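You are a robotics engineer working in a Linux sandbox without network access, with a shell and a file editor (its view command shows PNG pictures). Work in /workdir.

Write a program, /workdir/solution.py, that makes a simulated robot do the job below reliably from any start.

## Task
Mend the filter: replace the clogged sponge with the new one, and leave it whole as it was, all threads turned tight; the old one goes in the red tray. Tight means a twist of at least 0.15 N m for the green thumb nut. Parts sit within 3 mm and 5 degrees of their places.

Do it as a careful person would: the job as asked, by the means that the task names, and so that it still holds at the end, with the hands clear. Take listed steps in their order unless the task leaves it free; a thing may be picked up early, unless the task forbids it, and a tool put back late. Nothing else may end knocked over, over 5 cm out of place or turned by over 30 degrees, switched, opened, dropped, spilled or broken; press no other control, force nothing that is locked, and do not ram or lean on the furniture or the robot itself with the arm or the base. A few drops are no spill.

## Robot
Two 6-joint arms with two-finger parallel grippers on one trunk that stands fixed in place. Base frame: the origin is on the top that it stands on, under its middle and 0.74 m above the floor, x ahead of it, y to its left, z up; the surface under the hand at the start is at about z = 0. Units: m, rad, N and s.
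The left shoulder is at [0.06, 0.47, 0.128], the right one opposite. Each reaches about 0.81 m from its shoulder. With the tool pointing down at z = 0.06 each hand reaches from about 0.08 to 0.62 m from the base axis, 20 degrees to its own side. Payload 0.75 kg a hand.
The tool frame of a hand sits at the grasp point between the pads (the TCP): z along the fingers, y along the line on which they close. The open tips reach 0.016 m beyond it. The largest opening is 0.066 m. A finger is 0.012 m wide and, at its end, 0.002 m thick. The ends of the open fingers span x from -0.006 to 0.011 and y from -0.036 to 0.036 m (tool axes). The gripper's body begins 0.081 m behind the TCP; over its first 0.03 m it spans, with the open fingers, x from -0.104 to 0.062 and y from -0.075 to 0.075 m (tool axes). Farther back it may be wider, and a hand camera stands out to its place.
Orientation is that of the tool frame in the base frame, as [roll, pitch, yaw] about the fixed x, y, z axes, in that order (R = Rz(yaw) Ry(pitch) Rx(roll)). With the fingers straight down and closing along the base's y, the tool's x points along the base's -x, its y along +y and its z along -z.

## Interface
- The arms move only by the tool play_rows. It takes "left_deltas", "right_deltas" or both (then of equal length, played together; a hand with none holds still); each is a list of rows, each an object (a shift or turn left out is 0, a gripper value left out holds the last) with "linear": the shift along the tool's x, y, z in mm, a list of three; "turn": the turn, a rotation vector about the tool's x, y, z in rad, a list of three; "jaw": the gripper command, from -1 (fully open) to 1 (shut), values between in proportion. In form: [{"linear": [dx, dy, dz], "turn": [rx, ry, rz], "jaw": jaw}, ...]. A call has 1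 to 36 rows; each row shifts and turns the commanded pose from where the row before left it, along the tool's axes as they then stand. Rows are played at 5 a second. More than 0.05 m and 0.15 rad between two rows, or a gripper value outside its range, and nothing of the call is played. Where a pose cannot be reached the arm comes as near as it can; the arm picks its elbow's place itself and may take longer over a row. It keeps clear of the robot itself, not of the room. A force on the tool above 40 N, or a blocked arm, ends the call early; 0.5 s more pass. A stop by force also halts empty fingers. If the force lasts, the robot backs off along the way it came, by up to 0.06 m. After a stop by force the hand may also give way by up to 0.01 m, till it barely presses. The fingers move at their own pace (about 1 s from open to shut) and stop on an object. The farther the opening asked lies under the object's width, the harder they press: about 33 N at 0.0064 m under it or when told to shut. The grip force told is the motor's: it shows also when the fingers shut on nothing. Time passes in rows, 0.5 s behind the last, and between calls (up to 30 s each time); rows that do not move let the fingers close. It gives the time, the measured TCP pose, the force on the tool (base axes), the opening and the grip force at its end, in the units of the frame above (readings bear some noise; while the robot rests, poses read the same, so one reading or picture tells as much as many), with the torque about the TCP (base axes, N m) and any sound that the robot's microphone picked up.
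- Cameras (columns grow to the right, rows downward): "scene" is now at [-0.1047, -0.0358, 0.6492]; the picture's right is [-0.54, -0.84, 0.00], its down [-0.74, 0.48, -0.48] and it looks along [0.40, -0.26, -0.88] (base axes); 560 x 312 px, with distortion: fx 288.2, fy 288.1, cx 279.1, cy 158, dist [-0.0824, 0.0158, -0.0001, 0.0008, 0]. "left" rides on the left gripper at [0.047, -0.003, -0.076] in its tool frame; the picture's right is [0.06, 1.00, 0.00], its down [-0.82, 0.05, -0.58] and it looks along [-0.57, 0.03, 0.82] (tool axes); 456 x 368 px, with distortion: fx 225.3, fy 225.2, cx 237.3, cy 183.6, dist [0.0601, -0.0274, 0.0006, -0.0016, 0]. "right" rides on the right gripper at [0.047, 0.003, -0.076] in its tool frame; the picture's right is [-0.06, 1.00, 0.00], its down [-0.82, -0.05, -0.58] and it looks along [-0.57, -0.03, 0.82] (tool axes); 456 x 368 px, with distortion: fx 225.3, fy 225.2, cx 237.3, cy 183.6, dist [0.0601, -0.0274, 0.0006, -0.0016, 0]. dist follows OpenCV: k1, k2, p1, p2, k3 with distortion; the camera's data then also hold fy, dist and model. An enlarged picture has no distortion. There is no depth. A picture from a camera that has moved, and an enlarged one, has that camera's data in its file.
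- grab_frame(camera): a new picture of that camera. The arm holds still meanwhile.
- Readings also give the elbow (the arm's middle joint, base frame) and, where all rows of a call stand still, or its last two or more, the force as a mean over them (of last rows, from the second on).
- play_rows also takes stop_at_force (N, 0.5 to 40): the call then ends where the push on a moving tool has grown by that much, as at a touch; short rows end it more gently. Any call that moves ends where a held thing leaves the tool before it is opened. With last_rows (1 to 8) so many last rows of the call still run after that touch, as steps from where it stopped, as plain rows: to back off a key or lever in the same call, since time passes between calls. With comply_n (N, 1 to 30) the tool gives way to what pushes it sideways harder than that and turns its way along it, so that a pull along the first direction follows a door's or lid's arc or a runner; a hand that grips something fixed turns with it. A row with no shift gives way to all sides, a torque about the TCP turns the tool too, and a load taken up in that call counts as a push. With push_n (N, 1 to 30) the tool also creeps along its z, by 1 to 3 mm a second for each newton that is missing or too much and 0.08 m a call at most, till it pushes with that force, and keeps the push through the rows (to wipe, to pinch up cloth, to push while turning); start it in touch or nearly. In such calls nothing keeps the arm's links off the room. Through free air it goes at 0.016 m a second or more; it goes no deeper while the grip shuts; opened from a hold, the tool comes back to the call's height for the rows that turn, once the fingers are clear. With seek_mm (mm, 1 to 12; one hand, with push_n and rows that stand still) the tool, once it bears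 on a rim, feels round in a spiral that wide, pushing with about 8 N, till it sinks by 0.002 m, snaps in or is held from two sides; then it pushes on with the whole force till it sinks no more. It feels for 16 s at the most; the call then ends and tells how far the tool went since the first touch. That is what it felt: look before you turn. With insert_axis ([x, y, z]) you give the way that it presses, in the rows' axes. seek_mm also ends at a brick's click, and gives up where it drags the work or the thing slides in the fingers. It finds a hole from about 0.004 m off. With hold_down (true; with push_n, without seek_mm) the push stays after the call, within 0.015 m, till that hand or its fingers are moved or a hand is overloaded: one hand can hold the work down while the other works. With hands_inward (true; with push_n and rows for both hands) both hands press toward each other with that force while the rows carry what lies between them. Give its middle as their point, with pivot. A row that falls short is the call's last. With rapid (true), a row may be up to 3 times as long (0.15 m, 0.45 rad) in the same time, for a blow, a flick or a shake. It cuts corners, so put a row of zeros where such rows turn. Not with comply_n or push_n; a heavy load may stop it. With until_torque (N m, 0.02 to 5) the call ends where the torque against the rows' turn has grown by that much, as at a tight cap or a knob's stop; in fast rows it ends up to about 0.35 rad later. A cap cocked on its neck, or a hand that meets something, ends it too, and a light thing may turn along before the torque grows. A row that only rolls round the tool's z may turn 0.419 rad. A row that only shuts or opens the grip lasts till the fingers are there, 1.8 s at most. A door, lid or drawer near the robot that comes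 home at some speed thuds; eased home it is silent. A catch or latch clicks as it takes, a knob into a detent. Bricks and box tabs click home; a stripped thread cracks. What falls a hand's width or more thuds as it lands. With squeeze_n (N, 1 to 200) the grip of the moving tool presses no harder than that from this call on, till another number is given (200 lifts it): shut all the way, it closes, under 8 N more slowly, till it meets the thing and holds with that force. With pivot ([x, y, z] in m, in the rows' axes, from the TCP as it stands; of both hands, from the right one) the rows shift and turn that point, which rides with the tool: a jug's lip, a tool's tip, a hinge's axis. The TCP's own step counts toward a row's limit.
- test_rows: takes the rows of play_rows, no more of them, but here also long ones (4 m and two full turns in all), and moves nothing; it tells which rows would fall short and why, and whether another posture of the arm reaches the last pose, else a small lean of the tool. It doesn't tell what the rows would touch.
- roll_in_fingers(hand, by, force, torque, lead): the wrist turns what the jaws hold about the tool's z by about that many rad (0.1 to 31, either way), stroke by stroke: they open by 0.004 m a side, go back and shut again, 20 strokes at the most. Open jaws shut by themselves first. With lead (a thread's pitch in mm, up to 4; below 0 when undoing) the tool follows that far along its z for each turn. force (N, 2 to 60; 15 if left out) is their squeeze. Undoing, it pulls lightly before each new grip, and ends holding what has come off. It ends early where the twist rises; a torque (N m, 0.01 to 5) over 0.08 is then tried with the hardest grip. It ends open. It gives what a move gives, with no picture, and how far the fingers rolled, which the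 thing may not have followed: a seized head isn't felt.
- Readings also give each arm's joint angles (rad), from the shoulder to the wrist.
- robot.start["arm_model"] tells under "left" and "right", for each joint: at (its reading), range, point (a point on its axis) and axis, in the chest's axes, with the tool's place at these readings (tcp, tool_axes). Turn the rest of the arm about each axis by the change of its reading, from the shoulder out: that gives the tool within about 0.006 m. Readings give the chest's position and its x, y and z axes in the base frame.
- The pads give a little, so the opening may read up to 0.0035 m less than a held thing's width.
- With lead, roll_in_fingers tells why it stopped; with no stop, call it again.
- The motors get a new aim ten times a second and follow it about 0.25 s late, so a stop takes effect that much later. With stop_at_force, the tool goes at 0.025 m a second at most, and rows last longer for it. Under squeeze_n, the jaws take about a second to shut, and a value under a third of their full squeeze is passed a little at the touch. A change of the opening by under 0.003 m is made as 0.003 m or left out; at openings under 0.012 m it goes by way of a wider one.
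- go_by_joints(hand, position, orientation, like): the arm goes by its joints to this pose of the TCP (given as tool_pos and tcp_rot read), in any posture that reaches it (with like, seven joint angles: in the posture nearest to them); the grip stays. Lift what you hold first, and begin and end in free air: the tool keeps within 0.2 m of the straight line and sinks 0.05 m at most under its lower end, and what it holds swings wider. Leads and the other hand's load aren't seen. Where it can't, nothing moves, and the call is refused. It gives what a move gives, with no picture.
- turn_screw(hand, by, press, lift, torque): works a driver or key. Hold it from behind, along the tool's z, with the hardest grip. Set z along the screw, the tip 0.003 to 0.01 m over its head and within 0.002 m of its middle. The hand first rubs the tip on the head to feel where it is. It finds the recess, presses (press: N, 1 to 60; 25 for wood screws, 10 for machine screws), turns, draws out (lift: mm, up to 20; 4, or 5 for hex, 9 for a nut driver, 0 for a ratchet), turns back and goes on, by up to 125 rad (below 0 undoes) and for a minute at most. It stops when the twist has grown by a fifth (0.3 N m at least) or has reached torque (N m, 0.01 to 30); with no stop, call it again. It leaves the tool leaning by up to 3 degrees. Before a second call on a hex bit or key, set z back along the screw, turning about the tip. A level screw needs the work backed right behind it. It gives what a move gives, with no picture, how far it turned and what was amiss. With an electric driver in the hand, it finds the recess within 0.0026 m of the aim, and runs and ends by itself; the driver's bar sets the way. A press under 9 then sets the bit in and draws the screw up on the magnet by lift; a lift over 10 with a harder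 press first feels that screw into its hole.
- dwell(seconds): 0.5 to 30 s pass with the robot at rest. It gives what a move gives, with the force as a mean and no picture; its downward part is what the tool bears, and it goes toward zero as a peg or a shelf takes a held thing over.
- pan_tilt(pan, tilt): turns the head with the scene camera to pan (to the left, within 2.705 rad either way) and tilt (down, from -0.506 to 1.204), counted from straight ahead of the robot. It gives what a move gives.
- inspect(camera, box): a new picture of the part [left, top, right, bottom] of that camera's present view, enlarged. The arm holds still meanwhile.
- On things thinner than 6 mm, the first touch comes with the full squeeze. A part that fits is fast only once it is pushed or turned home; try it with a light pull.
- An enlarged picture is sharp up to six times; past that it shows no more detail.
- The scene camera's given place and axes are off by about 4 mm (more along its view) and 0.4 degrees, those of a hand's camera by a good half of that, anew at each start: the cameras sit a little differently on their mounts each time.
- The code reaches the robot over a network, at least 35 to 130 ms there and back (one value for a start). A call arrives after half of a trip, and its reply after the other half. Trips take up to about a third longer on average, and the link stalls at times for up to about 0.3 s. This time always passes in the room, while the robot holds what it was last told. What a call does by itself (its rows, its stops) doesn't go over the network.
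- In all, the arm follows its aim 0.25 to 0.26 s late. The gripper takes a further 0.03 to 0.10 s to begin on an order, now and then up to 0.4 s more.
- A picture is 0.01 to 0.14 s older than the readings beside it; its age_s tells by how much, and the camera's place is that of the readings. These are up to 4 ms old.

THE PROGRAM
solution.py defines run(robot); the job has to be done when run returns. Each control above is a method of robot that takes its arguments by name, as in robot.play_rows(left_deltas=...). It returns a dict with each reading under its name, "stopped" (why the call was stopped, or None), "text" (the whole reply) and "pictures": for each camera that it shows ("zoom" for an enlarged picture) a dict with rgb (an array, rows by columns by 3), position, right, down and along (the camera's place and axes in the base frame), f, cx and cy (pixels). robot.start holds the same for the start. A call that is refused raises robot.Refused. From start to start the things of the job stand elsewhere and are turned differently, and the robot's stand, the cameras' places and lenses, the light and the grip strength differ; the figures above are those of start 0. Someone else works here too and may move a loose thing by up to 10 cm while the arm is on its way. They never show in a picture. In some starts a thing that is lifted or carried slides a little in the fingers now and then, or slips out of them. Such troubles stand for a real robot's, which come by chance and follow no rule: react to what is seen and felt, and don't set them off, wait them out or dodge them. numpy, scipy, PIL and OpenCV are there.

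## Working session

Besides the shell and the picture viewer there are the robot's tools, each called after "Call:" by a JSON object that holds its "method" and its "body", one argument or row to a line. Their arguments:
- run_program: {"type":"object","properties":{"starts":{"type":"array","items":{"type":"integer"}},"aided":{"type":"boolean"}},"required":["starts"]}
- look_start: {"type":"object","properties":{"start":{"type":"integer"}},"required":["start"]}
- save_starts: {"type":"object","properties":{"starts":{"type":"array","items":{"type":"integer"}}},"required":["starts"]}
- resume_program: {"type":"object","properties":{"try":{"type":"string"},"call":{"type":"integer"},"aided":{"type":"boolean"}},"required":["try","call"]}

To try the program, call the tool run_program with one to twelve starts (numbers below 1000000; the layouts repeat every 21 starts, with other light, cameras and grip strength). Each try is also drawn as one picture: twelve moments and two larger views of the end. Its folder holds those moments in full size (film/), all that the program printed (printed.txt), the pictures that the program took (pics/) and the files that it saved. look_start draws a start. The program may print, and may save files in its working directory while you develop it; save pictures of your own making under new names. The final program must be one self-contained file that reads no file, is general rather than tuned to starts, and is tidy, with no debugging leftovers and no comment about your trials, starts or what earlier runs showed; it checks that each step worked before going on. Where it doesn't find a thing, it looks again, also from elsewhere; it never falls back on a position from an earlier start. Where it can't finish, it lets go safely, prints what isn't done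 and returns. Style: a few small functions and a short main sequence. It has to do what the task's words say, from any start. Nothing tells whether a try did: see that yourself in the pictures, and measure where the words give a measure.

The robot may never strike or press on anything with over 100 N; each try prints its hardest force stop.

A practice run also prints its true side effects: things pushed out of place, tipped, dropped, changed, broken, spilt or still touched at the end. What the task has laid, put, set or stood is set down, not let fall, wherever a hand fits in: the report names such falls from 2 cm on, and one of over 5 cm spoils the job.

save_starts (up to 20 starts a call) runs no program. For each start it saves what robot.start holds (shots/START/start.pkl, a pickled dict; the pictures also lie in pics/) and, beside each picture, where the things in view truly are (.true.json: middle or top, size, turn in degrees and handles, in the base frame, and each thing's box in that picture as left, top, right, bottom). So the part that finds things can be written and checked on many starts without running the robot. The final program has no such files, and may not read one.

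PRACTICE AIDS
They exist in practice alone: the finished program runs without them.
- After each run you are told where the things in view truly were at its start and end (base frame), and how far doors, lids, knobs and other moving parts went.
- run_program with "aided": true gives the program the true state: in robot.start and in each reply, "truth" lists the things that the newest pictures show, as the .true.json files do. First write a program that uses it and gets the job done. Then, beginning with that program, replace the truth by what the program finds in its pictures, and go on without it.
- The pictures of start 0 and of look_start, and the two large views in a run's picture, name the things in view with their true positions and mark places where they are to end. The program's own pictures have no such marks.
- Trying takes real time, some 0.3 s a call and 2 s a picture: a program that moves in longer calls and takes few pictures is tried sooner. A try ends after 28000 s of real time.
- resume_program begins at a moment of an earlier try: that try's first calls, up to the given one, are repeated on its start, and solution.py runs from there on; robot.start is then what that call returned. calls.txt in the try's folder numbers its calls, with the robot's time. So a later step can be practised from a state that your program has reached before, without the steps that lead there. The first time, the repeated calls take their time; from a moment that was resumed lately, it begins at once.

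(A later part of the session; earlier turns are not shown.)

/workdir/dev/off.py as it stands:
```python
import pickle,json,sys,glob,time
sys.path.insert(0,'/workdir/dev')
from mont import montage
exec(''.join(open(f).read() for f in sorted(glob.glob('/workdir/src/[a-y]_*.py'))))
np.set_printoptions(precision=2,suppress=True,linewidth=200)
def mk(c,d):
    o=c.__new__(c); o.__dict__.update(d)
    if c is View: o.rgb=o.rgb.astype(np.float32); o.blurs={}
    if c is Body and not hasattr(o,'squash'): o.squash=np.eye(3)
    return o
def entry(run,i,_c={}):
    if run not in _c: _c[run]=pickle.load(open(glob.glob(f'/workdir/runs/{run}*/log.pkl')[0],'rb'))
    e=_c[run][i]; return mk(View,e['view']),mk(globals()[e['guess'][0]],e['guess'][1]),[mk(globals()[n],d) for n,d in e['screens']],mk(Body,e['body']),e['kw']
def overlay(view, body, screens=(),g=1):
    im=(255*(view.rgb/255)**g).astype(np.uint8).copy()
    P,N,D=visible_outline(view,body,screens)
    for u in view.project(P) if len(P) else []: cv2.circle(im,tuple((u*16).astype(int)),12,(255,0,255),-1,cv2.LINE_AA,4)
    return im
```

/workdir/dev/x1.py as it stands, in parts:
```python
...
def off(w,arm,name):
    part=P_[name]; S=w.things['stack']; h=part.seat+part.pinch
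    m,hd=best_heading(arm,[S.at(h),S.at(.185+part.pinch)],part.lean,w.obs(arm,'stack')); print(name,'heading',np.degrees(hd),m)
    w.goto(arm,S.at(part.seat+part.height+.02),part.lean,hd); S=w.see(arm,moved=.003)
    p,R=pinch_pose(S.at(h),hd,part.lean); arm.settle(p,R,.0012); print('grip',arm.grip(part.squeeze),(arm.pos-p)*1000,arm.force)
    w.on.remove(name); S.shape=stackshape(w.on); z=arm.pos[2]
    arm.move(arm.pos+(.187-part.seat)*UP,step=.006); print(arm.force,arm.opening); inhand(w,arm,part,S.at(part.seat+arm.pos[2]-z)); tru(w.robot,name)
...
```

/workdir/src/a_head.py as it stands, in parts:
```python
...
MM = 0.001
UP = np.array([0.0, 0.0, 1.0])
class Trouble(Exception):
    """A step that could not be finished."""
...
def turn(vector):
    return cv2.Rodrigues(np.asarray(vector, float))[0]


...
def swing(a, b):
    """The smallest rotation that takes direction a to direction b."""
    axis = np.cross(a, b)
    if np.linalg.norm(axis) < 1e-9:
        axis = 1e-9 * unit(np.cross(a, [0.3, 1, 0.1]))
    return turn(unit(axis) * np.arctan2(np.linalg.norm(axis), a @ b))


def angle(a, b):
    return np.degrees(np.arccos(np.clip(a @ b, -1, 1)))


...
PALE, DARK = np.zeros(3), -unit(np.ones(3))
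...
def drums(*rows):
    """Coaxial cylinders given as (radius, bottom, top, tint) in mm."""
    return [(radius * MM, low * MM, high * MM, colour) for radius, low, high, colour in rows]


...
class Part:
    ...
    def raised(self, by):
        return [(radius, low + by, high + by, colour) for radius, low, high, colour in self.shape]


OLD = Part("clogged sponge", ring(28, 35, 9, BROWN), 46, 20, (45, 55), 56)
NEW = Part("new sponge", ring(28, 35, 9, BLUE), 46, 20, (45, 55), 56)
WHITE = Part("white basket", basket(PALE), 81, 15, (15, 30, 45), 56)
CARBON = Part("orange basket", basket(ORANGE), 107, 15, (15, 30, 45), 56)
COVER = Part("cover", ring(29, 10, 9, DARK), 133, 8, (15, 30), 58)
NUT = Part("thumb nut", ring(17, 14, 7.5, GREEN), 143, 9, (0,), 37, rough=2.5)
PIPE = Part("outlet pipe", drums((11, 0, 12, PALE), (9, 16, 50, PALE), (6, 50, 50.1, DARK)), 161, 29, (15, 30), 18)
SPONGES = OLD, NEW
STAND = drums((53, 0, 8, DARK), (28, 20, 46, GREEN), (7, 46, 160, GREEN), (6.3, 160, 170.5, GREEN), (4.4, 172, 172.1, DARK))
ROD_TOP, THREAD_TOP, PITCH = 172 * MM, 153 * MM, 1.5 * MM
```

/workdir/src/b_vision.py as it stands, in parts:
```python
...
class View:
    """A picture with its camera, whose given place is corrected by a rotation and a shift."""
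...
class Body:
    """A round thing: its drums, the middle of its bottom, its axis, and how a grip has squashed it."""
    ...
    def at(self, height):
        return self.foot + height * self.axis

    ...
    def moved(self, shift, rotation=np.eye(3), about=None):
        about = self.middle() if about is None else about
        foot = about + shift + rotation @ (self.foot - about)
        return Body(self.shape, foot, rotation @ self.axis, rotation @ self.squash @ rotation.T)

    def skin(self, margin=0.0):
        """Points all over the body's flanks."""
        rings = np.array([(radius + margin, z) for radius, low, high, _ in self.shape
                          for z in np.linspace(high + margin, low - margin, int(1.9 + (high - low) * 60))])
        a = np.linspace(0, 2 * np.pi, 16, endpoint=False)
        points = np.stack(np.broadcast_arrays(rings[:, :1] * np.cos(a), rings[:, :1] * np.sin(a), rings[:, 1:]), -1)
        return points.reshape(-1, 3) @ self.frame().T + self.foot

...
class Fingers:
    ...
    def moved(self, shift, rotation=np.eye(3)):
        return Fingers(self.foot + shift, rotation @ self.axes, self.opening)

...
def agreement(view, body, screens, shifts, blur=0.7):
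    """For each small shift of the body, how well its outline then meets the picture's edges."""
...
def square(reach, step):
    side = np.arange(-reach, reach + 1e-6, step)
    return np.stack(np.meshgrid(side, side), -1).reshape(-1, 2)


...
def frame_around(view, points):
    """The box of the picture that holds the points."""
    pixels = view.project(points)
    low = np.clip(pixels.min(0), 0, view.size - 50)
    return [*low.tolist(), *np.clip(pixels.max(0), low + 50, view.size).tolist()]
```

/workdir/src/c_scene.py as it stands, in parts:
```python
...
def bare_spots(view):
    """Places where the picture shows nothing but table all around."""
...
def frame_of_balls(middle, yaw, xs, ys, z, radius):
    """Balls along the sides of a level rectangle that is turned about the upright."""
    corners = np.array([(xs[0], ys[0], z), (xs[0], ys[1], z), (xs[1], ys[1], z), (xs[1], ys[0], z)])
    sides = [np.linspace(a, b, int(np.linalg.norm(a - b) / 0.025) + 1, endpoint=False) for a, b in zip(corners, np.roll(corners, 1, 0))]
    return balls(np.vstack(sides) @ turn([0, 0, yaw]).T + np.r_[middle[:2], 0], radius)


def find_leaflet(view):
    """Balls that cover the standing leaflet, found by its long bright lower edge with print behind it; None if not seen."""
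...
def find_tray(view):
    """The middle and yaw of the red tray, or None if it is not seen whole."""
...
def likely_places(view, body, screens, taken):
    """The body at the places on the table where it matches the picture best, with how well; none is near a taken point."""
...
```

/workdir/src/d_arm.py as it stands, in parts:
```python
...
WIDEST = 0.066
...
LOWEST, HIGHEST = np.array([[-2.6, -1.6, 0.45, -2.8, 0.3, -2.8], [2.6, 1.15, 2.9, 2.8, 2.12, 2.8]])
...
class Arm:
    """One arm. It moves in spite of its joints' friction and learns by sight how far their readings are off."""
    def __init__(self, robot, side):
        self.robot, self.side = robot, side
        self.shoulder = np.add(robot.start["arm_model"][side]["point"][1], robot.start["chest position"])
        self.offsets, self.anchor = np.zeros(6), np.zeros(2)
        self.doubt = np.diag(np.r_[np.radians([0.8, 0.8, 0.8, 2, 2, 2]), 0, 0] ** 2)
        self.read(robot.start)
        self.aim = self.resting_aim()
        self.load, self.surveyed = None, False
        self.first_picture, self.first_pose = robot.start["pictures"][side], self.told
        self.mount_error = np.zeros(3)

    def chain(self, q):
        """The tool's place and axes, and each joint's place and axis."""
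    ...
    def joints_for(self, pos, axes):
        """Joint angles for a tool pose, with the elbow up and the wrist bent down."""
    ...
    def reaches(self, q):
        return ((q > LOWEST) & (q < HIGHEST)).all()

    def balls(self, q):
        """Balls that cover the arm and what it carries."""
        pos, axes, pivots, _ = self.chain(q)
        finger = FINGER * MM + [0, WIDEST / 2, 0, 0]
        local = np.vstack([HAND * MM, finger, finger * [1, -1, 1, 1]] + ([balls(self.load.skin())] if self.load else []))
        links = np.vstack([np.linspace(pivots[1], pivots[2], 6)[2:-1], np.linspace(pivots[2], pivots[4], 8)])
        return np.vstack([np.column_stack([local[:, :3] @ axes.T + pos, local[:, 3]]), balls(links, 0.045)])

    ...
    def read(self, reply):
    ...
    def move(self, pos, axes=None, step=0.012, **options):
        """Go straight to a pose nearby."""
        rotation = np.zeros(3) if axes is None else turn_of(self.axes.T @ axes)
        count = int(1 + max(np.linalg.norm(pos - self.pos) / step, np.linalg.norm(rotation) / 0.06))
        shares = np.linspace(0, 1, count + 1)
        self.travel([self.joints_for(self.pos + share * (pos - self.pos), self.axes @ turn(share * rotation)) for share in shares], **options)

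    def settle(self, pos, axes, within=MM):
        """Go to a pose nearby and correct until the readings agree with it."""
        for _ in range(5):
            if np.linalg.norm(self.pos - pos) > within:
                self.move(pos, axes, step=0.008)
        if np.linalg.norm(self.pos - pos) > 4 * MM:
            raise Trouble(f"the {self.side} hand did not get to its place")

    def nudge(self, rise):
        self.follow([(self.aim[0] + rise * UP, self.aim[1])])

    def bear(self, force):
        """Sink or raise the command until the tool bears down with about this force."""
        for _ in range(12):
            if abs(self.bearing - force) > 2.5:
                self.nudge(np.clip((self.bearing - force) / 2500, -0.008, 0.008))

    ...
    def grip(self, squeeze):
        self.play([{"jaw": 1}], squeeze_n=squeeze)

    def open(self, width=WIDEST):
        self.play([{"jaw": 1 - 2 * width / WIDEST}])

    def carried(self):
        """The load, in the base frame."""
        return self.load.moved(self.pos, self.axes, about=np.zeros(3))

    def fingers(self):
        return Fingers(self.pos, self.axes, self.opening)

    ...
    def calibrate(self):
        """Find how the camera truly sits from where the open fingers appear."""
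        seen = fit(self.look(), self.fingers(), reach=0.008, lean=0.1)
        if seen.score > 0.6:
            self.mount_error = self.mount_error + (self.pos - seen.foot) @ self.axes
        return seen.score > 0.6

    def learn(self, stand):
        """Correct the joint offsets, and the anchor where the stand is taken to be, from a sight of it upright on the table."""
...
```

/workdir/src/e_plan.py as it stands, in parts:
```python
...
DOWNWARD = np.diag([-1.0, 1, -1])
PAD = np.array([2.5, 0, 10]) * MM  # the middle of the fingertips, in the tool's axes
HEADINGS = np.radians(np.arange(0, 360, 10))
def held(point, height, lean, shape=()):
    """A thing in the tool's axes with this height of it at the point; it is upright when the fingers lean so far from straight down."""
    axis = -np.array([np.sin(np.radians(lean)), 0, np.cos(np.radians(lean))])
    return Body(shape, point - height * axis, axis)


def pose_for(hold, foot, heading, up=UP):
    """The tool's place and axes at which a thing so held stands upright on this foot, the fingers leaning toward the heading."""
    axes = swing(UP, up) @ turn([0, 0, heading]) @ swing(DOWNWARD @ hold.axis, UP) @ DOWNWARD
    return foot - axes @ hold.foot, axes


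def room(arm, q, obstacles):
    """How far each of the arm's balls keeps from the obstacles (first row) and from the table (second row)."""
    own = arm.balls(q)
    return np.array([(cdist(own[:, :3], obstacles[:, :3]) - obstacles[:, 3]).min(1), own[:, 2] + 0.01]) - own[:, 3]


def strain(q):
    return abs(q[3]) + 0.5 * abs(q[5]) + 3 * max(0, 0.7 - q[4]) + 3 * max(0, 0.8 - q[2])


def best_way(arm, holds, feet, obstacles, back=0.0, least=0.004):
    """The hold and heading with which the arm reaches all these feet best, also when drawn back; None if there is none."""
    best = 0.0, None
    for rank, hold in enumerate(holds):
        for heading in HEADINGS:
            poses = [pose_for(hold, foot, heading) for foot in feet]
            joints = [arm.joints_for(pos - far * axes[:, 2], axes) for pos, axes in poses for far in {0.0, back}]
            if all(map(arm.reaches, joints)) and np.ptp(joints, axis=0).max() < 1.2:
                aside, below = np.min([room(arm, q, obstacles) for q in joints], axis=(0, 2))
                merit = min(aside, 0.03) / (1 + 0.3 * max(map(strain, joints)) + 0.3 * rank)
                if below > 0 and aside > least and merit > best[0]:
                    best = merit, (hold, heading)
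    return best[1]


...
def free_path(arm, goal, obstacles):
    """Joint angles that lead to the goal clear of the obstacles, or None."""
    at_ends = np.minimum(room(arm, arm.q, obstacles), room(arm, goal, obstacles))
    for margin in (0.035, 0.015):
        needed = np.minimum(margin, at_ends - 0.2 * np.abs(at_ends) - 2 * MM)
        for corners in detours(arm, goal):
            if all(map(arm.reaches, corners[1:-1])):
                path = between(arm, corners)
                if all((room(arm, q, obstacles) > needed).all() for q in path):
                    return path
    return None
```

```bash
cd /workdir && python3 - <<'EOF'
p='src/d_arm.py'; s=open(p).read()
s=s.replace('''    def balls(self, q):
        """Balls that cover the arm and what it carries."""''','''    def balls(self, q, load=None):
        """Balls that cover the arm and a load in its hand."""''')
s=s.replace("([balls(self.load.skin())] if self.load else [])","([balls(load.skin())] if load else [])")
s=s.replace("self.load, self.surveyed = None, False","self.part = self.load = None\n        self.calibrated = self.surveyed = False")
s=s.replace('''            self.mount_error = self.mount_error + (self.pos - seen.foot) @ self.axes
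        return seen.score > 0.6
''','''            self.mount_error, self.calibrated = (self.pos - seen.foot) @ self.axes, True
''')
open(p,'w').write(s)
p='src/e_plan.py'; s=open(p).read()
s=s.replace("def room(arm, q, obstacles):","def room(arm, q, obstacles, load=None):").replace("own = arm.balls(q)","own = arm.balls(q, load)")
s=s.replace("np.minimum(room(arm, arm.q, obstacles), room(arm, goal, obstacles))","np.minimum(*[room(arm, q, obstacles, arm.load) for q in (arm.q, goal)])")
s=s.replace("(room(arm, q, obstacles) > needed)","(room(arm, q, obstacles, arm.load) > needed)")
s=s.replace("back=0.0, least=0.004):","back=0.0):").replace("aside > least","aside > 0.006")
open(p,'w').write(s)
EOF
cat > src/f_bench.py <<'EOF'


# ---------------------------------------------------------------- the bench

SEEN = 0.45  # a fit with a lower score has not found its thing
MAST = np.vstack([balls(np.linspace([0, 0, 0.02], [-0.17, 0, 0.6], 25), 0.035), frame_of_balls([0, 0], 0, (-0.03, 0.03), (-0.03, 0.03), 0, 0.015)])
ARM_BASE = np.vstack([balls(Body(drums((100, 0, 25, DARK), (55, 25, 130, DARK)), [0, 0, 0]).skin()),
                      balls(np.linspace([-0.08, 0, 0.02], [-0.17, 0, 0.02], 5), 0.045)])


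class Head:
    """The camera on the head."""

    def __init__(self, robot):
        self.robot, self.whole = robot, None

    def look(self, *bodies, margin=0.012):
        """A picture, enlarged on the bodies if any are given."""
        if not bodies:
            self.whole = View(self.robot.grab_frame(camera="scene")["pictures"]["scene"])
            return self.whole
        box = frame_around(self.whole, np.vstack([body.skin(margin) for body in bodies]))
        return View(self.robot.inspect(camera="scene", box=box)["pictures"]["zoom"])


class Bench:
    """The robot's head and arms, the working arm first, and what they have seen on the table."""

    def __init__(self, robot):
        self.robot, self.head = robot, Head(robot)
        self.arms = [Arm(robot, "right"), Arm(robot, "left")]
        self.fixed = np.vstack([MAST] + [ARM_BASE + np.r_[arm.shoulder[:2], 0, 0] for arm in self.arms])
        self.place = self.tray = self.spots = None
        self.stacked = {part: part.seat for part in (OLD, WHITE, CARBON, COVER, NUT, PIPE)}
        self.loose = {}

    def shape(self, parts):
        return STAND + [drum for part in parts for drum in part.raised(self.stacked[part])]

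    def filter(self):
        return Body(self.shape(self.stacked), self.place)

    def foot_of(self, part):
        return self.place + self.stacked[part] * UP if part in self.stacked else self.loose[part].foot

    def furniture(self, but=None, bare_rod=False):
        """Balls that cover all that is on the table, but for one loose part or for the parts on the rod."""
        bodies = [body for part, body in self.loose.items() if part is not but]
        if self.place is not None:
            bodies.append(Body(STAND, self.place) if bare_rod else self.filter())
        rim = [frame_of_balls(*self.tray, *np.outer(TRAY_SIZE, [-0.48, 0.48]), 0.022, 0.008)] if self.tray else []
        return np.vstack([self.fixed] + rim + [balls(body.skin()) for body in bodies])

    def obstacles(self, arm, but=None, bare_rod=False):
        return np.vstack([self.furniture(but, bare_rod)] + [other.balls(other.q, other.load) for other in self.arms if other is not arm])

    def screens(self):
        return [arm.fingers() for arm in self.arms] + [arm.carried() for arm in self.arms if arm.load]

    def go(self, arm, pos, axes):
        """Take the arm to a pose by a way that is clear."""
        path = free_path(arm, arm.joints_for(pos, axes), self.obstacles(arm))
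        if path is None:
            raise Trouble(f"the {arm.side} arm has no free way")
        arm.travel(path)

    def rest(self, *arms):
        """Take the arms out of the way."""
        for arm in arms:
            pos = arm.shoulder + [0.2, 0, 0.25]
            if np.linalg.norm(arm.pos - pos) > 0.03:
                self.go(arm, pos, DOWNWARD)


# ---------------------------------------------------------------- finding things

IN_VIEW = np.array([-0.078, 0, 0.104])  # a point in the middle of a hand camera's view, in the tool's axes


def cameras(bench):
    """Cameras that look at the table, from one place after another."""
    bench.rest(*bench.arms)
    for pan, tilt in ((-0.3, 1.1), (0.4, 1.1), (-0.9, 1.0)):
        bench.robot.pan_tilt(pan=pan, tilt=tilt)
        yield bench.head
    for arm in bench.arms:
        side = np.sign(arm.shoulder[1])
        for pos, heading in (([0.3, 0.25 * side, 0.34], -2.3 * side), ([0.15, 0.25 * side, 0.34], -0.9 * side)):
            bench.go(arm, np.array(pos), turn([0, 0, heading]) @ DOWNWARD)
            yield arm
        bench.rest(arm)


def seek(bench, name, finder):
    """What the finder sees with the first camera that shows it."""
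    for camera in cameras(bench):
        found = finder(camera)
        if found is not None:
            return found
    raise Trouble(f"the {name} is nowhere to be seen")


def search(bench, camera, shape, rough=1.0):
    """A body of this shape standing where the camera shows one on the table, or None."""
    screens = bench.screens() + ([] if bench.place is None else [bench.filter()])
    places = likely_places(camera.look(), Body(shape, [0, 0, 0]), screens, bench.furniture())
    for _, guess in sorted(places, key=lambda place: -place[0])[:3]:
        found = fit(camera.look(guess, margin=0.025), guess, screens, reach=0.012, height=0.004, lean=0.5, rough=rough)
        if found.score > SEEN:
            return Body(shape, found.middle() * [1, 1, 0])
    return None


def find_filter(bench):
    bench.place = None
    bench.place = seek(bench, "filter", lambda camera: search(bench, camera, bench.shape(bench.stacked))).foot
    bench.spots = bare_spots(bench.head.whole)


def find_part(bench, part):
    """Find a part anew, be it on the rod or on the table."""
    def on_rod_or_table(camera):
        stand = bench.filter()
        if part.seat <= max([GRAVEL_TOP] + [height + other.height for other, height in bench.stacked.items()]) + 5 * MM:
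            camera.look()
            height = height_on_rod(camera.look(stand, margin=0.03), stand, part, bench.screens(), np.arange(part.seat, ROD_TOP, 3 * MM))
            if height is not None:
                return Body(part.shape, stand.at(height))
        return search(bench, camera, part.shape, part.rough)

    body = seek(bench, part.name, on_rod_or_table)
    if body.foot[2] > 0:
        bench.stacked[part] = body.foot[2]
    else:
        bench.loose[part] = body


def height_on_rod(view, stand, part, screens, heights):
    """How high the part sits straight on the rod, near one of these heights; None if it is not seen so."""
    screens = screens + [stand]
    tried = [Body(part.shape, stand.at(height), stand.axis) for height in heights]
    guess = max(tried, key=lambda body: agreement(view, body, screens, np.zeros((1, 3)), blur=1.0)[0])
    seen = fit(view, guess, screens, reach=0.003, lean=1.5, rough=part.rough)
    if seen.score < SEEN or angle(seen.axis, stand.axis) > 5:
        return None
    return np.linalg.lstsq(np.column_stack([stand.axis, view.eye - seen.middle()]), seen.foot - stand.foot, rcond=None)[0][0]


def see_filter(bench, view):
    """The stand as the picture shows it. The discs lie loosely on the rod, so they only help to find it."""
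    whole = fit(view, bench.filter(), bench.screens(), reach=0.008, height=0.002, lean=1)
    if whole.score < SEEN:
        raise Trouble("the filter is not seen where it stood")
    discs = [Body(part.shape, whole.at(height), whole.axis) for part, height in bench.stacked.items() if part not in (NUT, PIPE)]
    core = Body(bench.shape([part for part in bench.stacked if part is PIPE]), whole.foot, whole.axis)
    nut = [Body(NUT.shape, whole.at(bench.stacked[NUT]), whole.axis)] if NUT in bench.stacked else []
    stand = fit(view, core, bench.screens() + discs + nut, reach=0.002, lean=0.5)
    bench.place = stand.at(0.1) * [1, 1, 0]
    return stand


def see_part(bench, arm, part):
    """The part, on the rod or on the table, as the hand's camera shows it."""
    if part in bench.stacked:
        stand = see_filter(bench, arm.look(bench.filter()))
        return Body(part.shape, stand.at(bench.stacked[part]), stand.axis)
    guess = bench.loose[part]
    seen = fit(arm.look(guess, margin=0.022), guess, bench.screens() + [bench.filter()], reach=0.014, height=0.003, lean=1, rough=part.rough)
    if seen.score < SEEN:
        raise Trouble(f"the {part.name} is not seen where it stood")
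    bench.loose[part] = Body(part.shape, np.r_[seen.foot[:2], guess.foot[2]])
    return Body(part.shape, seen.foot)


def see_load(arm, view):
    """Find how the part lies in the fingers now."""
    seen = fit(view, arm.carried(), [arm.fingers()], reach=0.007, lean=4, rough=arm.part.rough)
    if not grips(arm, arm.part) or seen.score < SEEN:
        raise Trouble(f"the {arm.part.name} is not seen in the fingers")
    arm.load = seen.moved(-arm.pos, arm.axes.T, about=arm.pos)


def see_seat(bench, arm, part):
    """Measure how high the topmost part sits. Gives the stand."""
    view = arm.look(bench.filter())
    stand = see_filter(bench, view)
    below = Body(bench.shape([other for other in bench.stacked if other is not part]), stand.foot, stand.axis)
    height = height_on_rod(view, below, part, bench.screens(), bench.stacked[part] + np.arange(-3, 7, 1.5) * MM)
    if height is None:
        raise Trouble(f"the {part.name} is not seen straight on the rod")
    bench.stacked[part] = height
    return stand


def survey(bench, arm):
    """Look at the filter from places far apart, to learn how the arm's readings and its camera are off."""
    obstacles = bench.obstacles(arm)
    poses = [pose_for(held(IN_VIEW, 0.1, lean), bench.place, heading) for lean in (5, 25, 45, 62) for heading in HEADINGS]
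    stations = [q for q in (arm.joints_for(*pose) for pose in poses) if arm.reaches(q) and room(arm, q, obstacles).min() > 0.03]
    stations = sorted(stations, key=strain)[:max(12, len(stations) * 2 // 3)]
    arm.anchor = bench.place[:2]
    arm.doubt[6:, 6:] += np.eye(2) * (MM if bench.arms[0].surveyed else 4 * MM) ** 2
    visited, sights = [], 0
    while stations and len(visited) < 5:
        visited.append(stations.pop(cdist(stations, visited).min(1).argmax() if visited else 0))
        bench.go(arm, *arm.chain(visited[-1])[:2])
        if not arm.calibrated:
            arm.calibrate()
        guess, reach = Body(bench.shape(bench.stacked), np.r_[arm.anchor, 0]), 0.025 if sights < 2 else 0.015
        seen = fit(arm.look(guess, margin=reach), guess, bench.screens(), reach=reach, lean=5)
        if seen.score < SEEN and not sights:
            break
        if seen.score > SEEN:
            arm.learn(seen)
            sights += 1
    if sights < 2 or not arm.calibrated:
        raise Trouble(f"the {arm.side} hand gets no good sight of the filter")
    bench.place, arm.surveyed = np.r_[arm.anchor, 0], True
EOF
cat > src/g_skills.py <<'EOF'


# ---------------------------------------------------------------- taking and putting down

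def holds_for(part):
    """The ways to hold a part, the best first. The nut lies on the wrist's axis."""
    return [held(PAD * [part is not NUT, 1, 1], part.pinch, lean, part.shape) for lean in part.leans]


def on_rod(foot):
    return foot[2] > 0.03


def above(foot):
    """The place over a foot where a part is clear of the rod and of its neighbours."""
    return np.r_[foot[:2], max(foot[2] + 0.06, ROD_TOP + 0.03 if on_rod(foot) else 0)]


def way_to(bench, arm, part, foot, holds=None):
    """The hold and heading with which the arm takes or puts a part there, or None."""
    return best_way(arm, holds or holds_for(part), [foot, above(foot)], bench.obstacles(arm, part, on_rod(foot)))


def grips(arm, part):
    return arm.squeeze > 0.8 and arm.opening > 0.04 if part in SPONGES else abs(arm.opening - part.width) < 6 * MM


def pinch(arm, part):
    """Close on a part: on a sponge only so far that it keeps its shape."""
    if part in SPONGES:
        arm.open(0.049)
    else:
        arm.grip(25 if part.width > 0.03 else 33)
    if not grips(arm, part):
        raise Trouble(f"the fingers did not close on the {part.name}")


def reach_for(bench, arm, part, hold, heading):
    """Bring the open fingers round the part, looking twice on the way."""
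    bench.go(arm, *pose_for(hold, above(bench.foot_of(part)), heading))
    seen = see_part(bench, arm, part)
    arm.move(*pose_for(hold, seen.at(part.height - part.pinch + 0.018), heading, seen.axis))
    seen = see_part(bench, arm, part)
    arm.settle(*pose_for(hold, seen.foot, heading, seen.axis), within=1.2 * MM)


def lift(bench, arm, part, hold):
    """Raise the pinched part clear, and see that it came along."""
    foot = bench.foot_of(part)
    (bench.stacked if part in bench.stacked else bench.loose).pop(part)
    arm.part, arm.load = part, Body(part.shape, hold.foot, hold.axis)
    if part in SPONGES:
        arm.load.squash = np.diag([1, min(1, (arm.opening + 2 * MM) / part.width), 1])
    arm.move(arm.pos + (above(foot)[2] - arm.carried().foot[2]) * UP, step=0.007)
    see_load(arm, arm.look(arm.carried()))


def take(bench, part, arms):
    """Take a part with the first of these arms that reaches it."""
    foot = bench.foot_of(part)
    arm = next((arm for arm in arms if way_to(bench, arm, part, foot)), None)
    if arm is None:
        raise Trouble(f"no hand reaches the {part.name}")
    helper = next(other for other in bench.arms if other is not arm)
    if part is PIPE and on_rod(foot):
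        bench.rest(arm)
        steady(bench, helper)
    else:
        bench.rest(helper)
    if part is NUT and on_rod(foot):
        unscrew(bench, arm)
    hold, heading = way_to(bench, arm, part, bench.foot_of(part)) or (None, None)
    if hold is None:
        raise Trouble(f"the way to the {part.name} is barred")
    reach_for(bench, arm, part, hold, heading)
    pinch(arm, part)
    if part is PIPE and on_rod(foot):
        pull_off(arm, helper)
    if part is NUT and on_rod(foot):
        ease_off(bench, arm)
    lift(bench, arm, part, hold)
    if part is PIPE and on_rod(foot):
        withdraw(bench, helper)
        bench.rest(helper)
    return arm


def lower(arm, foot, heading, up=UP):
    """Lower the load until it rests on this foot."""
    pos, axes = pose_for(arm.load, foot, heading, up)
    arm.move(pos + 0.007 * up, axes, step=0.005, free=False, stop_at_force=16)
    arm.move(pos - 0.002 * up, axes, step=0.003, free=False)


def let_go(arm, width=WIDEST):
    if arm.bearing > 12:
        arm.bear(6)
    arm.open(width)
    arm.part = arm.load = None


def withdraw(bench, arm):
    """Draw the hand clear, opening it first unless it carries something."""
    if not (arm.load and grips(arm, arm.part)):
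        let_go(arm)
    if arm.axes[2, 2] > -0.5:
        arm.move(arm.pos - 0.07 * arm.axes[:, 2])
    elif bench.place is not None and np.linalg.norm((arm.pos - bench.place)[:2]) < 0.05:
        arm.move(np.r_[arm.pos[:2], max(arm.pos[2], 0.245)])
    else:
        arm.move(np.r_[arm.pos[:2], max(arm.pos[2], 0.09)])


def set_down(bench, arm, foot, heading):
    """Stand the load on the table or in the tray."""
    part = arm.part
    bench.go(arm, *pose_for(arm.load, above(foot), heading))
    see_load(arm, arm.look(arm.carried()))
    arm.move(*pose_for(arm.load, foot + 0.025 * UP, heading))
    lower(arm, foot, heading)
    let_go(arm)
    bench.loose[part] = Body(part.shape, foot)
    arm.move(arm.pos + 0.06 * UP)
    see_part(bench, arm, part)


def slip_on(bench, arm, foot, heading):
    """Thread the load onto the rod and make it fast."""
    part = arm.part
    bench.go(arm, *pose_for(arm.load, above(foot), heading))
    for gap in (0.018, 0.004):
        view = arm.look(bench.filter(), arm.carried())
        see_load(arm, view)
        stand = see_filter(bench, view)
        arm.settle(*pose_for(arm.load, stand.at(ROD_TOP + gap), heading, stand.axis), within=0.7 * MM)
    height = {NUT: THREAD_TOP, PIPE: ROD_TOP - 4 * MM}.get(part, part.seat)
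    lower(arm, stand.at(height), heading, stand.axis)
    if part is PIPE:
        arm.bear(32)
    let_go(arm, NUT_CLEAR if part is NUT else WIDEST)
    bench.stacked[part] = THREAD_TOP if part is NUT else part.seat
    if part is NUT:
        screw_down(bench, arm)
    arm.move(arm.pos + (part.height - part.pinch + 0.02) * UP)
    see_seat(bench, arm, part)
    if bench.stacked[part] > part.seat + 3 * MM:
        raise Trouble(f"the {part.name} does not sit all the way down")
    bench.stacked[part] = part.seat
    withdraw(bench, arm)


# ---------------------------------------------------------------- the pipe and the nut

NUT_LEVEL, NUT_CLEAR = 0.163, 0.048  # the tool's height and the fingers' opening between strokes
SWING = 2.7  # how far the wrist rolls either way
TIGHT = 0.3  # N m as read, the wrist's friction included


def steady(bench, arm):
    """Grip the filter from the side."""
    holds = [held(PAD, WHITE.seat + WHITE.height / 2, lean) for lean in (75, 85, 65)]
    hold, heading = best_way(arm, holds, [bench.place], bench.obstacles(arm, bare_rod=True), back=0.07) or (None, None)
    if hold is None:
        raise Trouble("no hand can hold the filter down")
    pos, axes = pose_for(hold, bench.place, heading)
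    bench.go(arm, pos - 0.07 * axes[:, 2], axes)
    for back in (0.04, 0):
        stand = see_filter(bench, arm.look(bench.filter()))
        pos, axes = pose_for(hold, stand.foot, heading, stand.axis)
        arm.settle(pos - back * axes[:, 2], axes, within=1.2 * MM)
    pinch(arm, WHITE)


def pull_off(arm, helper):
    """Pull the pipe up while the helper bears down a little harder."""
    start = arm.pos[2] - helper.pos[2]
    for _ in range(25):
        if helper.bearing < 6 - arm.bearing:
            helper.bear(min(30, 12 - arm.bearing))
        arm.nudge(0.004)
        helper.read(arm.reply)
        if arm.pos[2] - helper.pos[2] > start + 0.014:
            return
        if arm.bearing < -35:
            break
    arm.bear(0)
    raise Trouble("the outlet pipe does not come off")


def centre(bench, arm, roll):
    """Roll the open hand to this angle and set it round the nut, on the rod's axis."""
    arm.roll(roll - arm.q[5])
    stand = see_seat(bench, arm, NUT)
    arm.settle(stand.at(NUT_LEVEL), swing(arm.axes[:, 2], -stand.axis) @ arm.axes, within=0.8 * MM)


def stroke(arm, by, force, **options):
    """Pinch the nut, turn it while bearing down, and let it go. Tells whether it turned all the way."""
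    pinch(arm, NUT)
    level = arm.aim[0][2]
    arm.bear(force)
    turned = arm.roll(by, **options)
    arm.nudge(level - arm.aim[0][2])
    arm.open(NUT_CLEAR)
    return turned


def unscrew(bench, arm):
    """Turn the nut to the top of its thread."""
    reach_for(bench, arm, NUT, *way_to(bench, arm, NUT, bench.foot_of(NUT)))
    arm.open(NUT_CLEAR)
    for count in range(2 + int((THREAD_TOP - bench.stacked[NUT]) / PITCH * np.pi / SWING)):
        centre(bench, arm, SWING)
        stroke(arm, -2 * SWING, 6 if count else 16)
    bench.stacked[NUT] = THREAD_TOP
    arm.open()
    withdraw(bench, arm)


def ease_off(bench, arm):
    """Raise the nut a little and see that the filter stays on the table."""
    start, rest = arm.pos, Body(bench.shape([part for part in bench.stacked if part is not NUT]), bench.place)
    arm.move(start + 0.012 * UP, step=0.004)
    nut = Body(NUT.shape, rest.at(THREAD_TOP + 0.012))
    seen = fit(arm.look(rest), rest.moved(0.005 * UP), bench.screens() + [nut], reach=0.008, lean=1)
    if seen.score < SEEN or seen.foot[2] > 0.006:
        arm.move(start, step=0.004)
        raise Trouble("the thumb nut is still on its thread")


def screw_down(bench, arm):
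    """Run the nut down its thread, then turn it tight in small steps."""
    for _ in range(14):
        centre(bench, arm, -SWING)
        if not stroke(arm, 2 * SWING, 10, until_torque=0.1) and bench.stacked[NUT] < NUT.seat + 3 * MM:
            break
    else:
        raise Trouble("the thumb nut does not run down its thread")
    centre(bench, arm, -1.0)
    pinch(arm, NUT)
    arm.bear(18)
    for _ in range(30):
        arm.roll(0.015)
        if arm.twist > TIGHT:
            arm.roll(-0.015)
            return let_go(arm)
    let_go(arm)
    raise Trouble("the thumb nut does not get tight")
EOF
cat > src/h_main.py <<'EOF'


# ---------------------------------------------------------------- the job

def aside(bench, arm, part):
    """Bare spots of the table, roomy ones near the filter and in easy reach first."""
    things = bench.furniture(part)
    gaps = (cdist(bench.spots + 0.02 * UP, things[:, :3]) - things[:, 3]).min(1)
    reach = np.linalg.norm((bench.spots - arm.shoulder)[:, :2], axis=1)
    cost = np.linalg.norm(bench.spots - bench.place, axis=1) + 6 * np.maximum(0, 0.08 - gaps) + 2 * np.maximum(0, np.abs(reach - 0.36) - 0.13)
    return [bench.spots[k] for k in np.argsort(cost) if gaps[k] > 0.045][:300]


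def tray(bench, arm, part):
    """Spots in the tray, from its middle outward."""
    middle, yaw = bench.tray
    return [middle + turn([0, 0, yaw]) @ [x, y, 0] for x, y in sorted(square(1, 1) * [0.015, 0.028], key=np.linalg.norm)]


def rod(bench, arm, part):
    """The part's seat on the rod."""
    return [bench.place + part.seat * UP]


def first_way(bench, arm, part, feet, holds=None):
    """The first of these feet that the arm reaches, and its heading there; None if there is none."""
    ways = ((foot, way_to(bench, arm, part, foot, holds)) for foot in feet)
    return next(((foot, way[1]) for foot, way in ways if way), None)


def bring(bench, part, goal):
    """Bring a part to its goal; where one grip will not do, by way of a spot on the table."""
    able = [arm for arm in bench.arms[:2 if goal is tray else 1] if first_way(bench, arm, part, goal(bench, arm, part))]
    if not able:
        raise Trouble(f"no hand reaches the place for the {part.name}")
    for _ in range(3):
        arm = next((arm for arm in bench.arms if arm.load), None) or take(bench, part, able + bench.arms)
        way = arm in able and first_way(bench, arm, part, goal(bench, arm, part), [arm.load])
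        if way:
            return (slip_on if goal is rod else set_down)(bench, arm, *way)
        shared = (spot for spot in aside(bench, able[0], part) if way_to(bench, able[0], part, spot))
        way = first_way(bench, arm, part, shared, [arm.load])
        if not way:
            break
        set_down(bench, arm, *way)
    raise Trouble(f"the {part.name} cannot be handed on to its place")


def check_tray(bench):
    bench.tray = middle, yaw = seek(bench, "red tray", lambda camera: find_tray(camera.look()))
    if (np.abs((bench.loose[OLD].foot - middle) @ turn([0, 0, yaw]))[:2] > TRAY_SIZE / 2 - 0.015).any():
        raise Trouble("the clogged sponge is not in the tray")


def regroup(bench, part):
    """Draw back and see anew where the things are."""
    for arm in bench.arms:
        withdraw(bench, arm)
    bench.rest(*bench.arms)
    bench.stacked.pop(part, None)
    bench.loose.pop(part, None)
    find_filter(bench)
    if not any(arm.load for arm in bench.arms):
        find_part(bench, part)


def persist(bench, part, goal):
    """Do one step, and after a mishap try it again."""
    for tries_left in range(4, -1, -1):
        try:
            for arm in bench.arms:
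                if not arm.surveyed:
                    bench.rest(*[other for other in bench.arms if other is not arm])
                    survey(bench, arm)
            bring(bench, part, goal)
            if goal is tray:
                check_tray(bench)
            return
        except Trouble as trouble:
            if not tries_left:
                raise
            print(f"Trying again: {trouble}.")
            regroup(bench, part)


def nut_room(bench, arm):
    """How well the arm can turn the nut from above."""
    joints = [arm.joints_for(bench.place + height * UP, turn([0, 0, heading]) @ DOWNWARD) for height in (NUT_LEVEL, 0.235) for heading in HEADINGS[::3]]
    if not all(arm.reaches(q * [1, 1, 1, 1, 1, 0]) for q in joints):
        return -1.0
    reach = np.linalg.norm((bench.place - arm.shoulder)[:2])
    return min(0.015, min(room(arm, q, bench.obstacles(arm, bare_rod=True)).min() for q in joints)) - 0.02 * abs(reach - 0.3)


def look_round(bench):
    """Find the leaflet, the tray, the filter and the new sponge, and choose the arm that works."""
    for arm in bench.arms:
        arm.move(np.r_[arm.pos[:2], max(arm.pos[2], 0.35)])
    bench.fixed = np.vstack([bench.fixed, seek(bench, "leaflet", lambda camera: find_leaflet(camera.look()))])
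    bench.tray = seek(bench, "red tray", lambda camera: find_tray(camera.look()))
    find_filter(bench)
    bench.loose[NEW] = seek(bench, NEW.name, lambda camera: search(bench, camera, NEW.shape))
    bench.arms = sorted(bench.arms, key=lambda arm: -nut_room(bench, arm))


def leave(bench):
    """Put down what is still held and take the hands away."""
    for arm in bench.arms:
        try:
            withdraw(bench, arm)
            way = arm.load and first_way(bench, arm, arm.part, aside(bench, arm, arm.part), [arm.load])
            if way:
                set_down(bench, arm, *way)
            bench.rest(arm)
        except (Trouble, bench.robot.Refused) as trouble:
            print(f"The {arm.side} hand could not be cleared: {trouble}.")


STEPS = ([(part, aside) for part in (PIPE, NUT, COVER, CARBON, WHITE)] + [(OLD, tray)]
         + [(part, rod) for part in (NEW, WHITE, CARBON, COVER, NUT, PIPE)])
WORDS = {aside: "take off the {}", tray: "put the {} in the tray", rod: "fit the {}"}


def run(robot):
    bench, steps = Bench(robot), list(STEPS)
    try:
        look_round(bench)
        while steps:
            persist(bench, *steps[0])
            steps.pop(0)
    except (Trouble, robot.Refused) as trouble:
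        print(f"Stopped: {trouble}. Not done: " + ", ".join(WORDS[goal].format(part.name) for part, goal in steps) + ".")
    leave(bench)
EOF
sed -i 's/^ROD_TOP, THREAD_TOP, PITCH = 172 \* MM, 153 \* MM, 1.5 \* MM/GRAVEL_TOP, THREAD_TOP, ROD_TOP, PITCH = 46 * MM, 153 * MM, 172 * MM, 1.5 * MM/' src/a_head.py
cat > dev/fake.py <<'EOF'
# planning-only dry run: teleporting arms, perfect sight
exec(open('/workdir/dev/off.py').read())
import sys,traceback
class Fake:
    Refused=RuntimeError
    def __init__(s,n):
        s.start=pickle.load(open(f'/workdir/shots/{n}/start.pkl','rb')); s.state=dict(s.start); s.rows=0
        s.T={t['name']:t for t in json.load(open(f'/workdir/shots/{n}/pics/000_scene.true.json'))['things']}
    def grab_frame(s,camera): return s.start
    def pan_tilt(s,**k): pass
def travel(self,path,free=True,**o):
    for q in path[1:]:
        if not self.reaches(q) and not ((q>LOWEST-.1)&(q<HIGHEST+.05)).all(): print('   !! out of range',self.side,q,traceback.extract_stack()[-3].name); break
    if np.abs(np.diff(path,axis=0)).max()>.5: print('   !! jump',traceback.extract_stack()[-3].name)
    self.robot.rows+=len(path)+4; self.q=path[-1]; self.pos,self.axes=self.chain(self.q)[:2]
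Arm.travel=travel
def roll(self,by,**o):
    self.q=self.q+[0,0,0,0,0,by]; self.pos,self.axes=self.chain(self.q)[:2]; self.twist=1; return 'until_torque' not in o
Arm.roll=roll; Arm.nudge=Arm.bear=Arm.open=lambda s,*a:None; Arm.look=lambda s,*a,**k:None
def cal(s): s.calibrated=True
Arm.calibrate=cal; Arm.learn=lambda s,b:None
def fit(view,guess,*a,**k):
    b=guess.moved(np.zeros(3)); b.score=1; return b
grips=lambda *a:True; pinch=lambda *a:None; pull_off=lambda *a:None; ease_off=lambda *a:None
def height_on_rod(view,stand,part,screens,heights): return part.seat
def search(bench,camera,shape,rough=1):
    camera.look(); return Body(shape,np.r_[bench.robot.T['new sponge' if shape is NEW.shape else 'filter stand']['centre'][:2],0])
def withdraw(bench,arm,_w=withdraw): _w(bench,arm)
def regroup(b,p): raise Trouble('regroup')
_rf=reach_for; _sd=set_down; _so=slip_on; _sv=survey
def clr(bench,arm,part,hold,foot,heading):
    q=arm.joints_for(*pose_for(hold,foot,heading)); return f"{np.degrees(np.arccos(-hold.axis[2])):.0f}/{room(arm,q,bench.obstacles(arm,part,on_rod(foot)))[0].min()*1000:.0f}/s{strain(q):.1f}"
def reach_for(bench,arm,part,hold,heading): OUT.append(f"{arm.side[0]}+{part.name[:3]}:{clr(bench,arm,part,hold,bench.foot_of(part),heading)}"); _rf(bench,arm,part,hold,heading)
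def set_down(bench,arm,foot,heading): OUT.append(f"@{foot[0]*100:.0f},{foot[1]*100:.0f}:{clr(bench,arm,arm.part,arm.load,foot,heading)}"); _sd(bench,arm,foot,heading)
def slip_on(bench,arm,foot,heading): OUT.append(f"rod:{clr(bench,arm,arm.part,arm.load,foot,heading)}"); _so(bench,arm,foot,heading)
for n in eval(sys.argv[1]):
    r=Fake(n); OUT=[]; t=time.time(); print('---',n,r.T['filter stand']['centre'][:2],r.T['new sponge']['centre'][:2])
    run(r); print(' '.join(OUT) if len(sys.argv)>2 else len(OUT),'| rows',r.rows,f'cpu {time.time()-t:.0f}')
EOF
python3 dev/fake.py "[0,1]" v
```

```text
--- 0 [0.117, -0.283] [0.217, -0.265]
r+out:15/30/s0.1 @-1,-25:15/31/s0.9 r+thu:0/25/s0.0 r+thu:0/24/s0.0 @7,-16:0/39/s0.0 r+cov:15/24/s0.1 @17,-16:15/30/s1.3 r+ora:15/24/s0.1 @-4,-16:15/34/s0.5 r+whi:30/24/s0.2 @-10,-28:30/54/s1.6 r+clo:45/16/s1.7 @19,9:45/10/s1.7 r+new:45/12/s1.8 rod:45/16/s1.7 r+whi:15/31/s1.0 rod:15/17/s0.1 r+ora:15/34/s0.5 rod:15/24/s0.1 r+cov:15/31/s1.1 rod:15/24/s0.1 r+thu:0/39/s0.0 rod:0/25/s0.0 r+out:15/31/s0.9 rod:15/30/s0.1 | rows 2332 cpu 4
--- 1 [0.251, -0.09] [0.116, -0.13]
r+out:15/30/s0.1 @23,-22:15/34/s0.5 r+thu:0/25/s0.0 r+thu:0/24/s0.0 @14,-3:0/31/s0.1 r+cov:15/24/s0.1 @14,-24:15/36/s0.7 r+ora:15/25/s0.1 @31,-21:15/27/s0.7 r+whi:15/17/s0.1 @25,-31:15/38/s0.6 r+clo:45/16/s1.7 @13,15:45/9/s1.6 r+new:45/35/s2.0 rod:45/16/s1.7 r+whi:15/38/s0.6 rod:15/17/s0.1 r+ora:15/27/s0.7 rod:15/25/s0.1 r+cov:15/36/s0.7 rod:15/24/s0.1 r+thu:0/31/s0.1 rod:0/25/s0.0 r+out:15/34/s0.5 rod:15/30/s0.1 | rows 2455 cpu 5
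```

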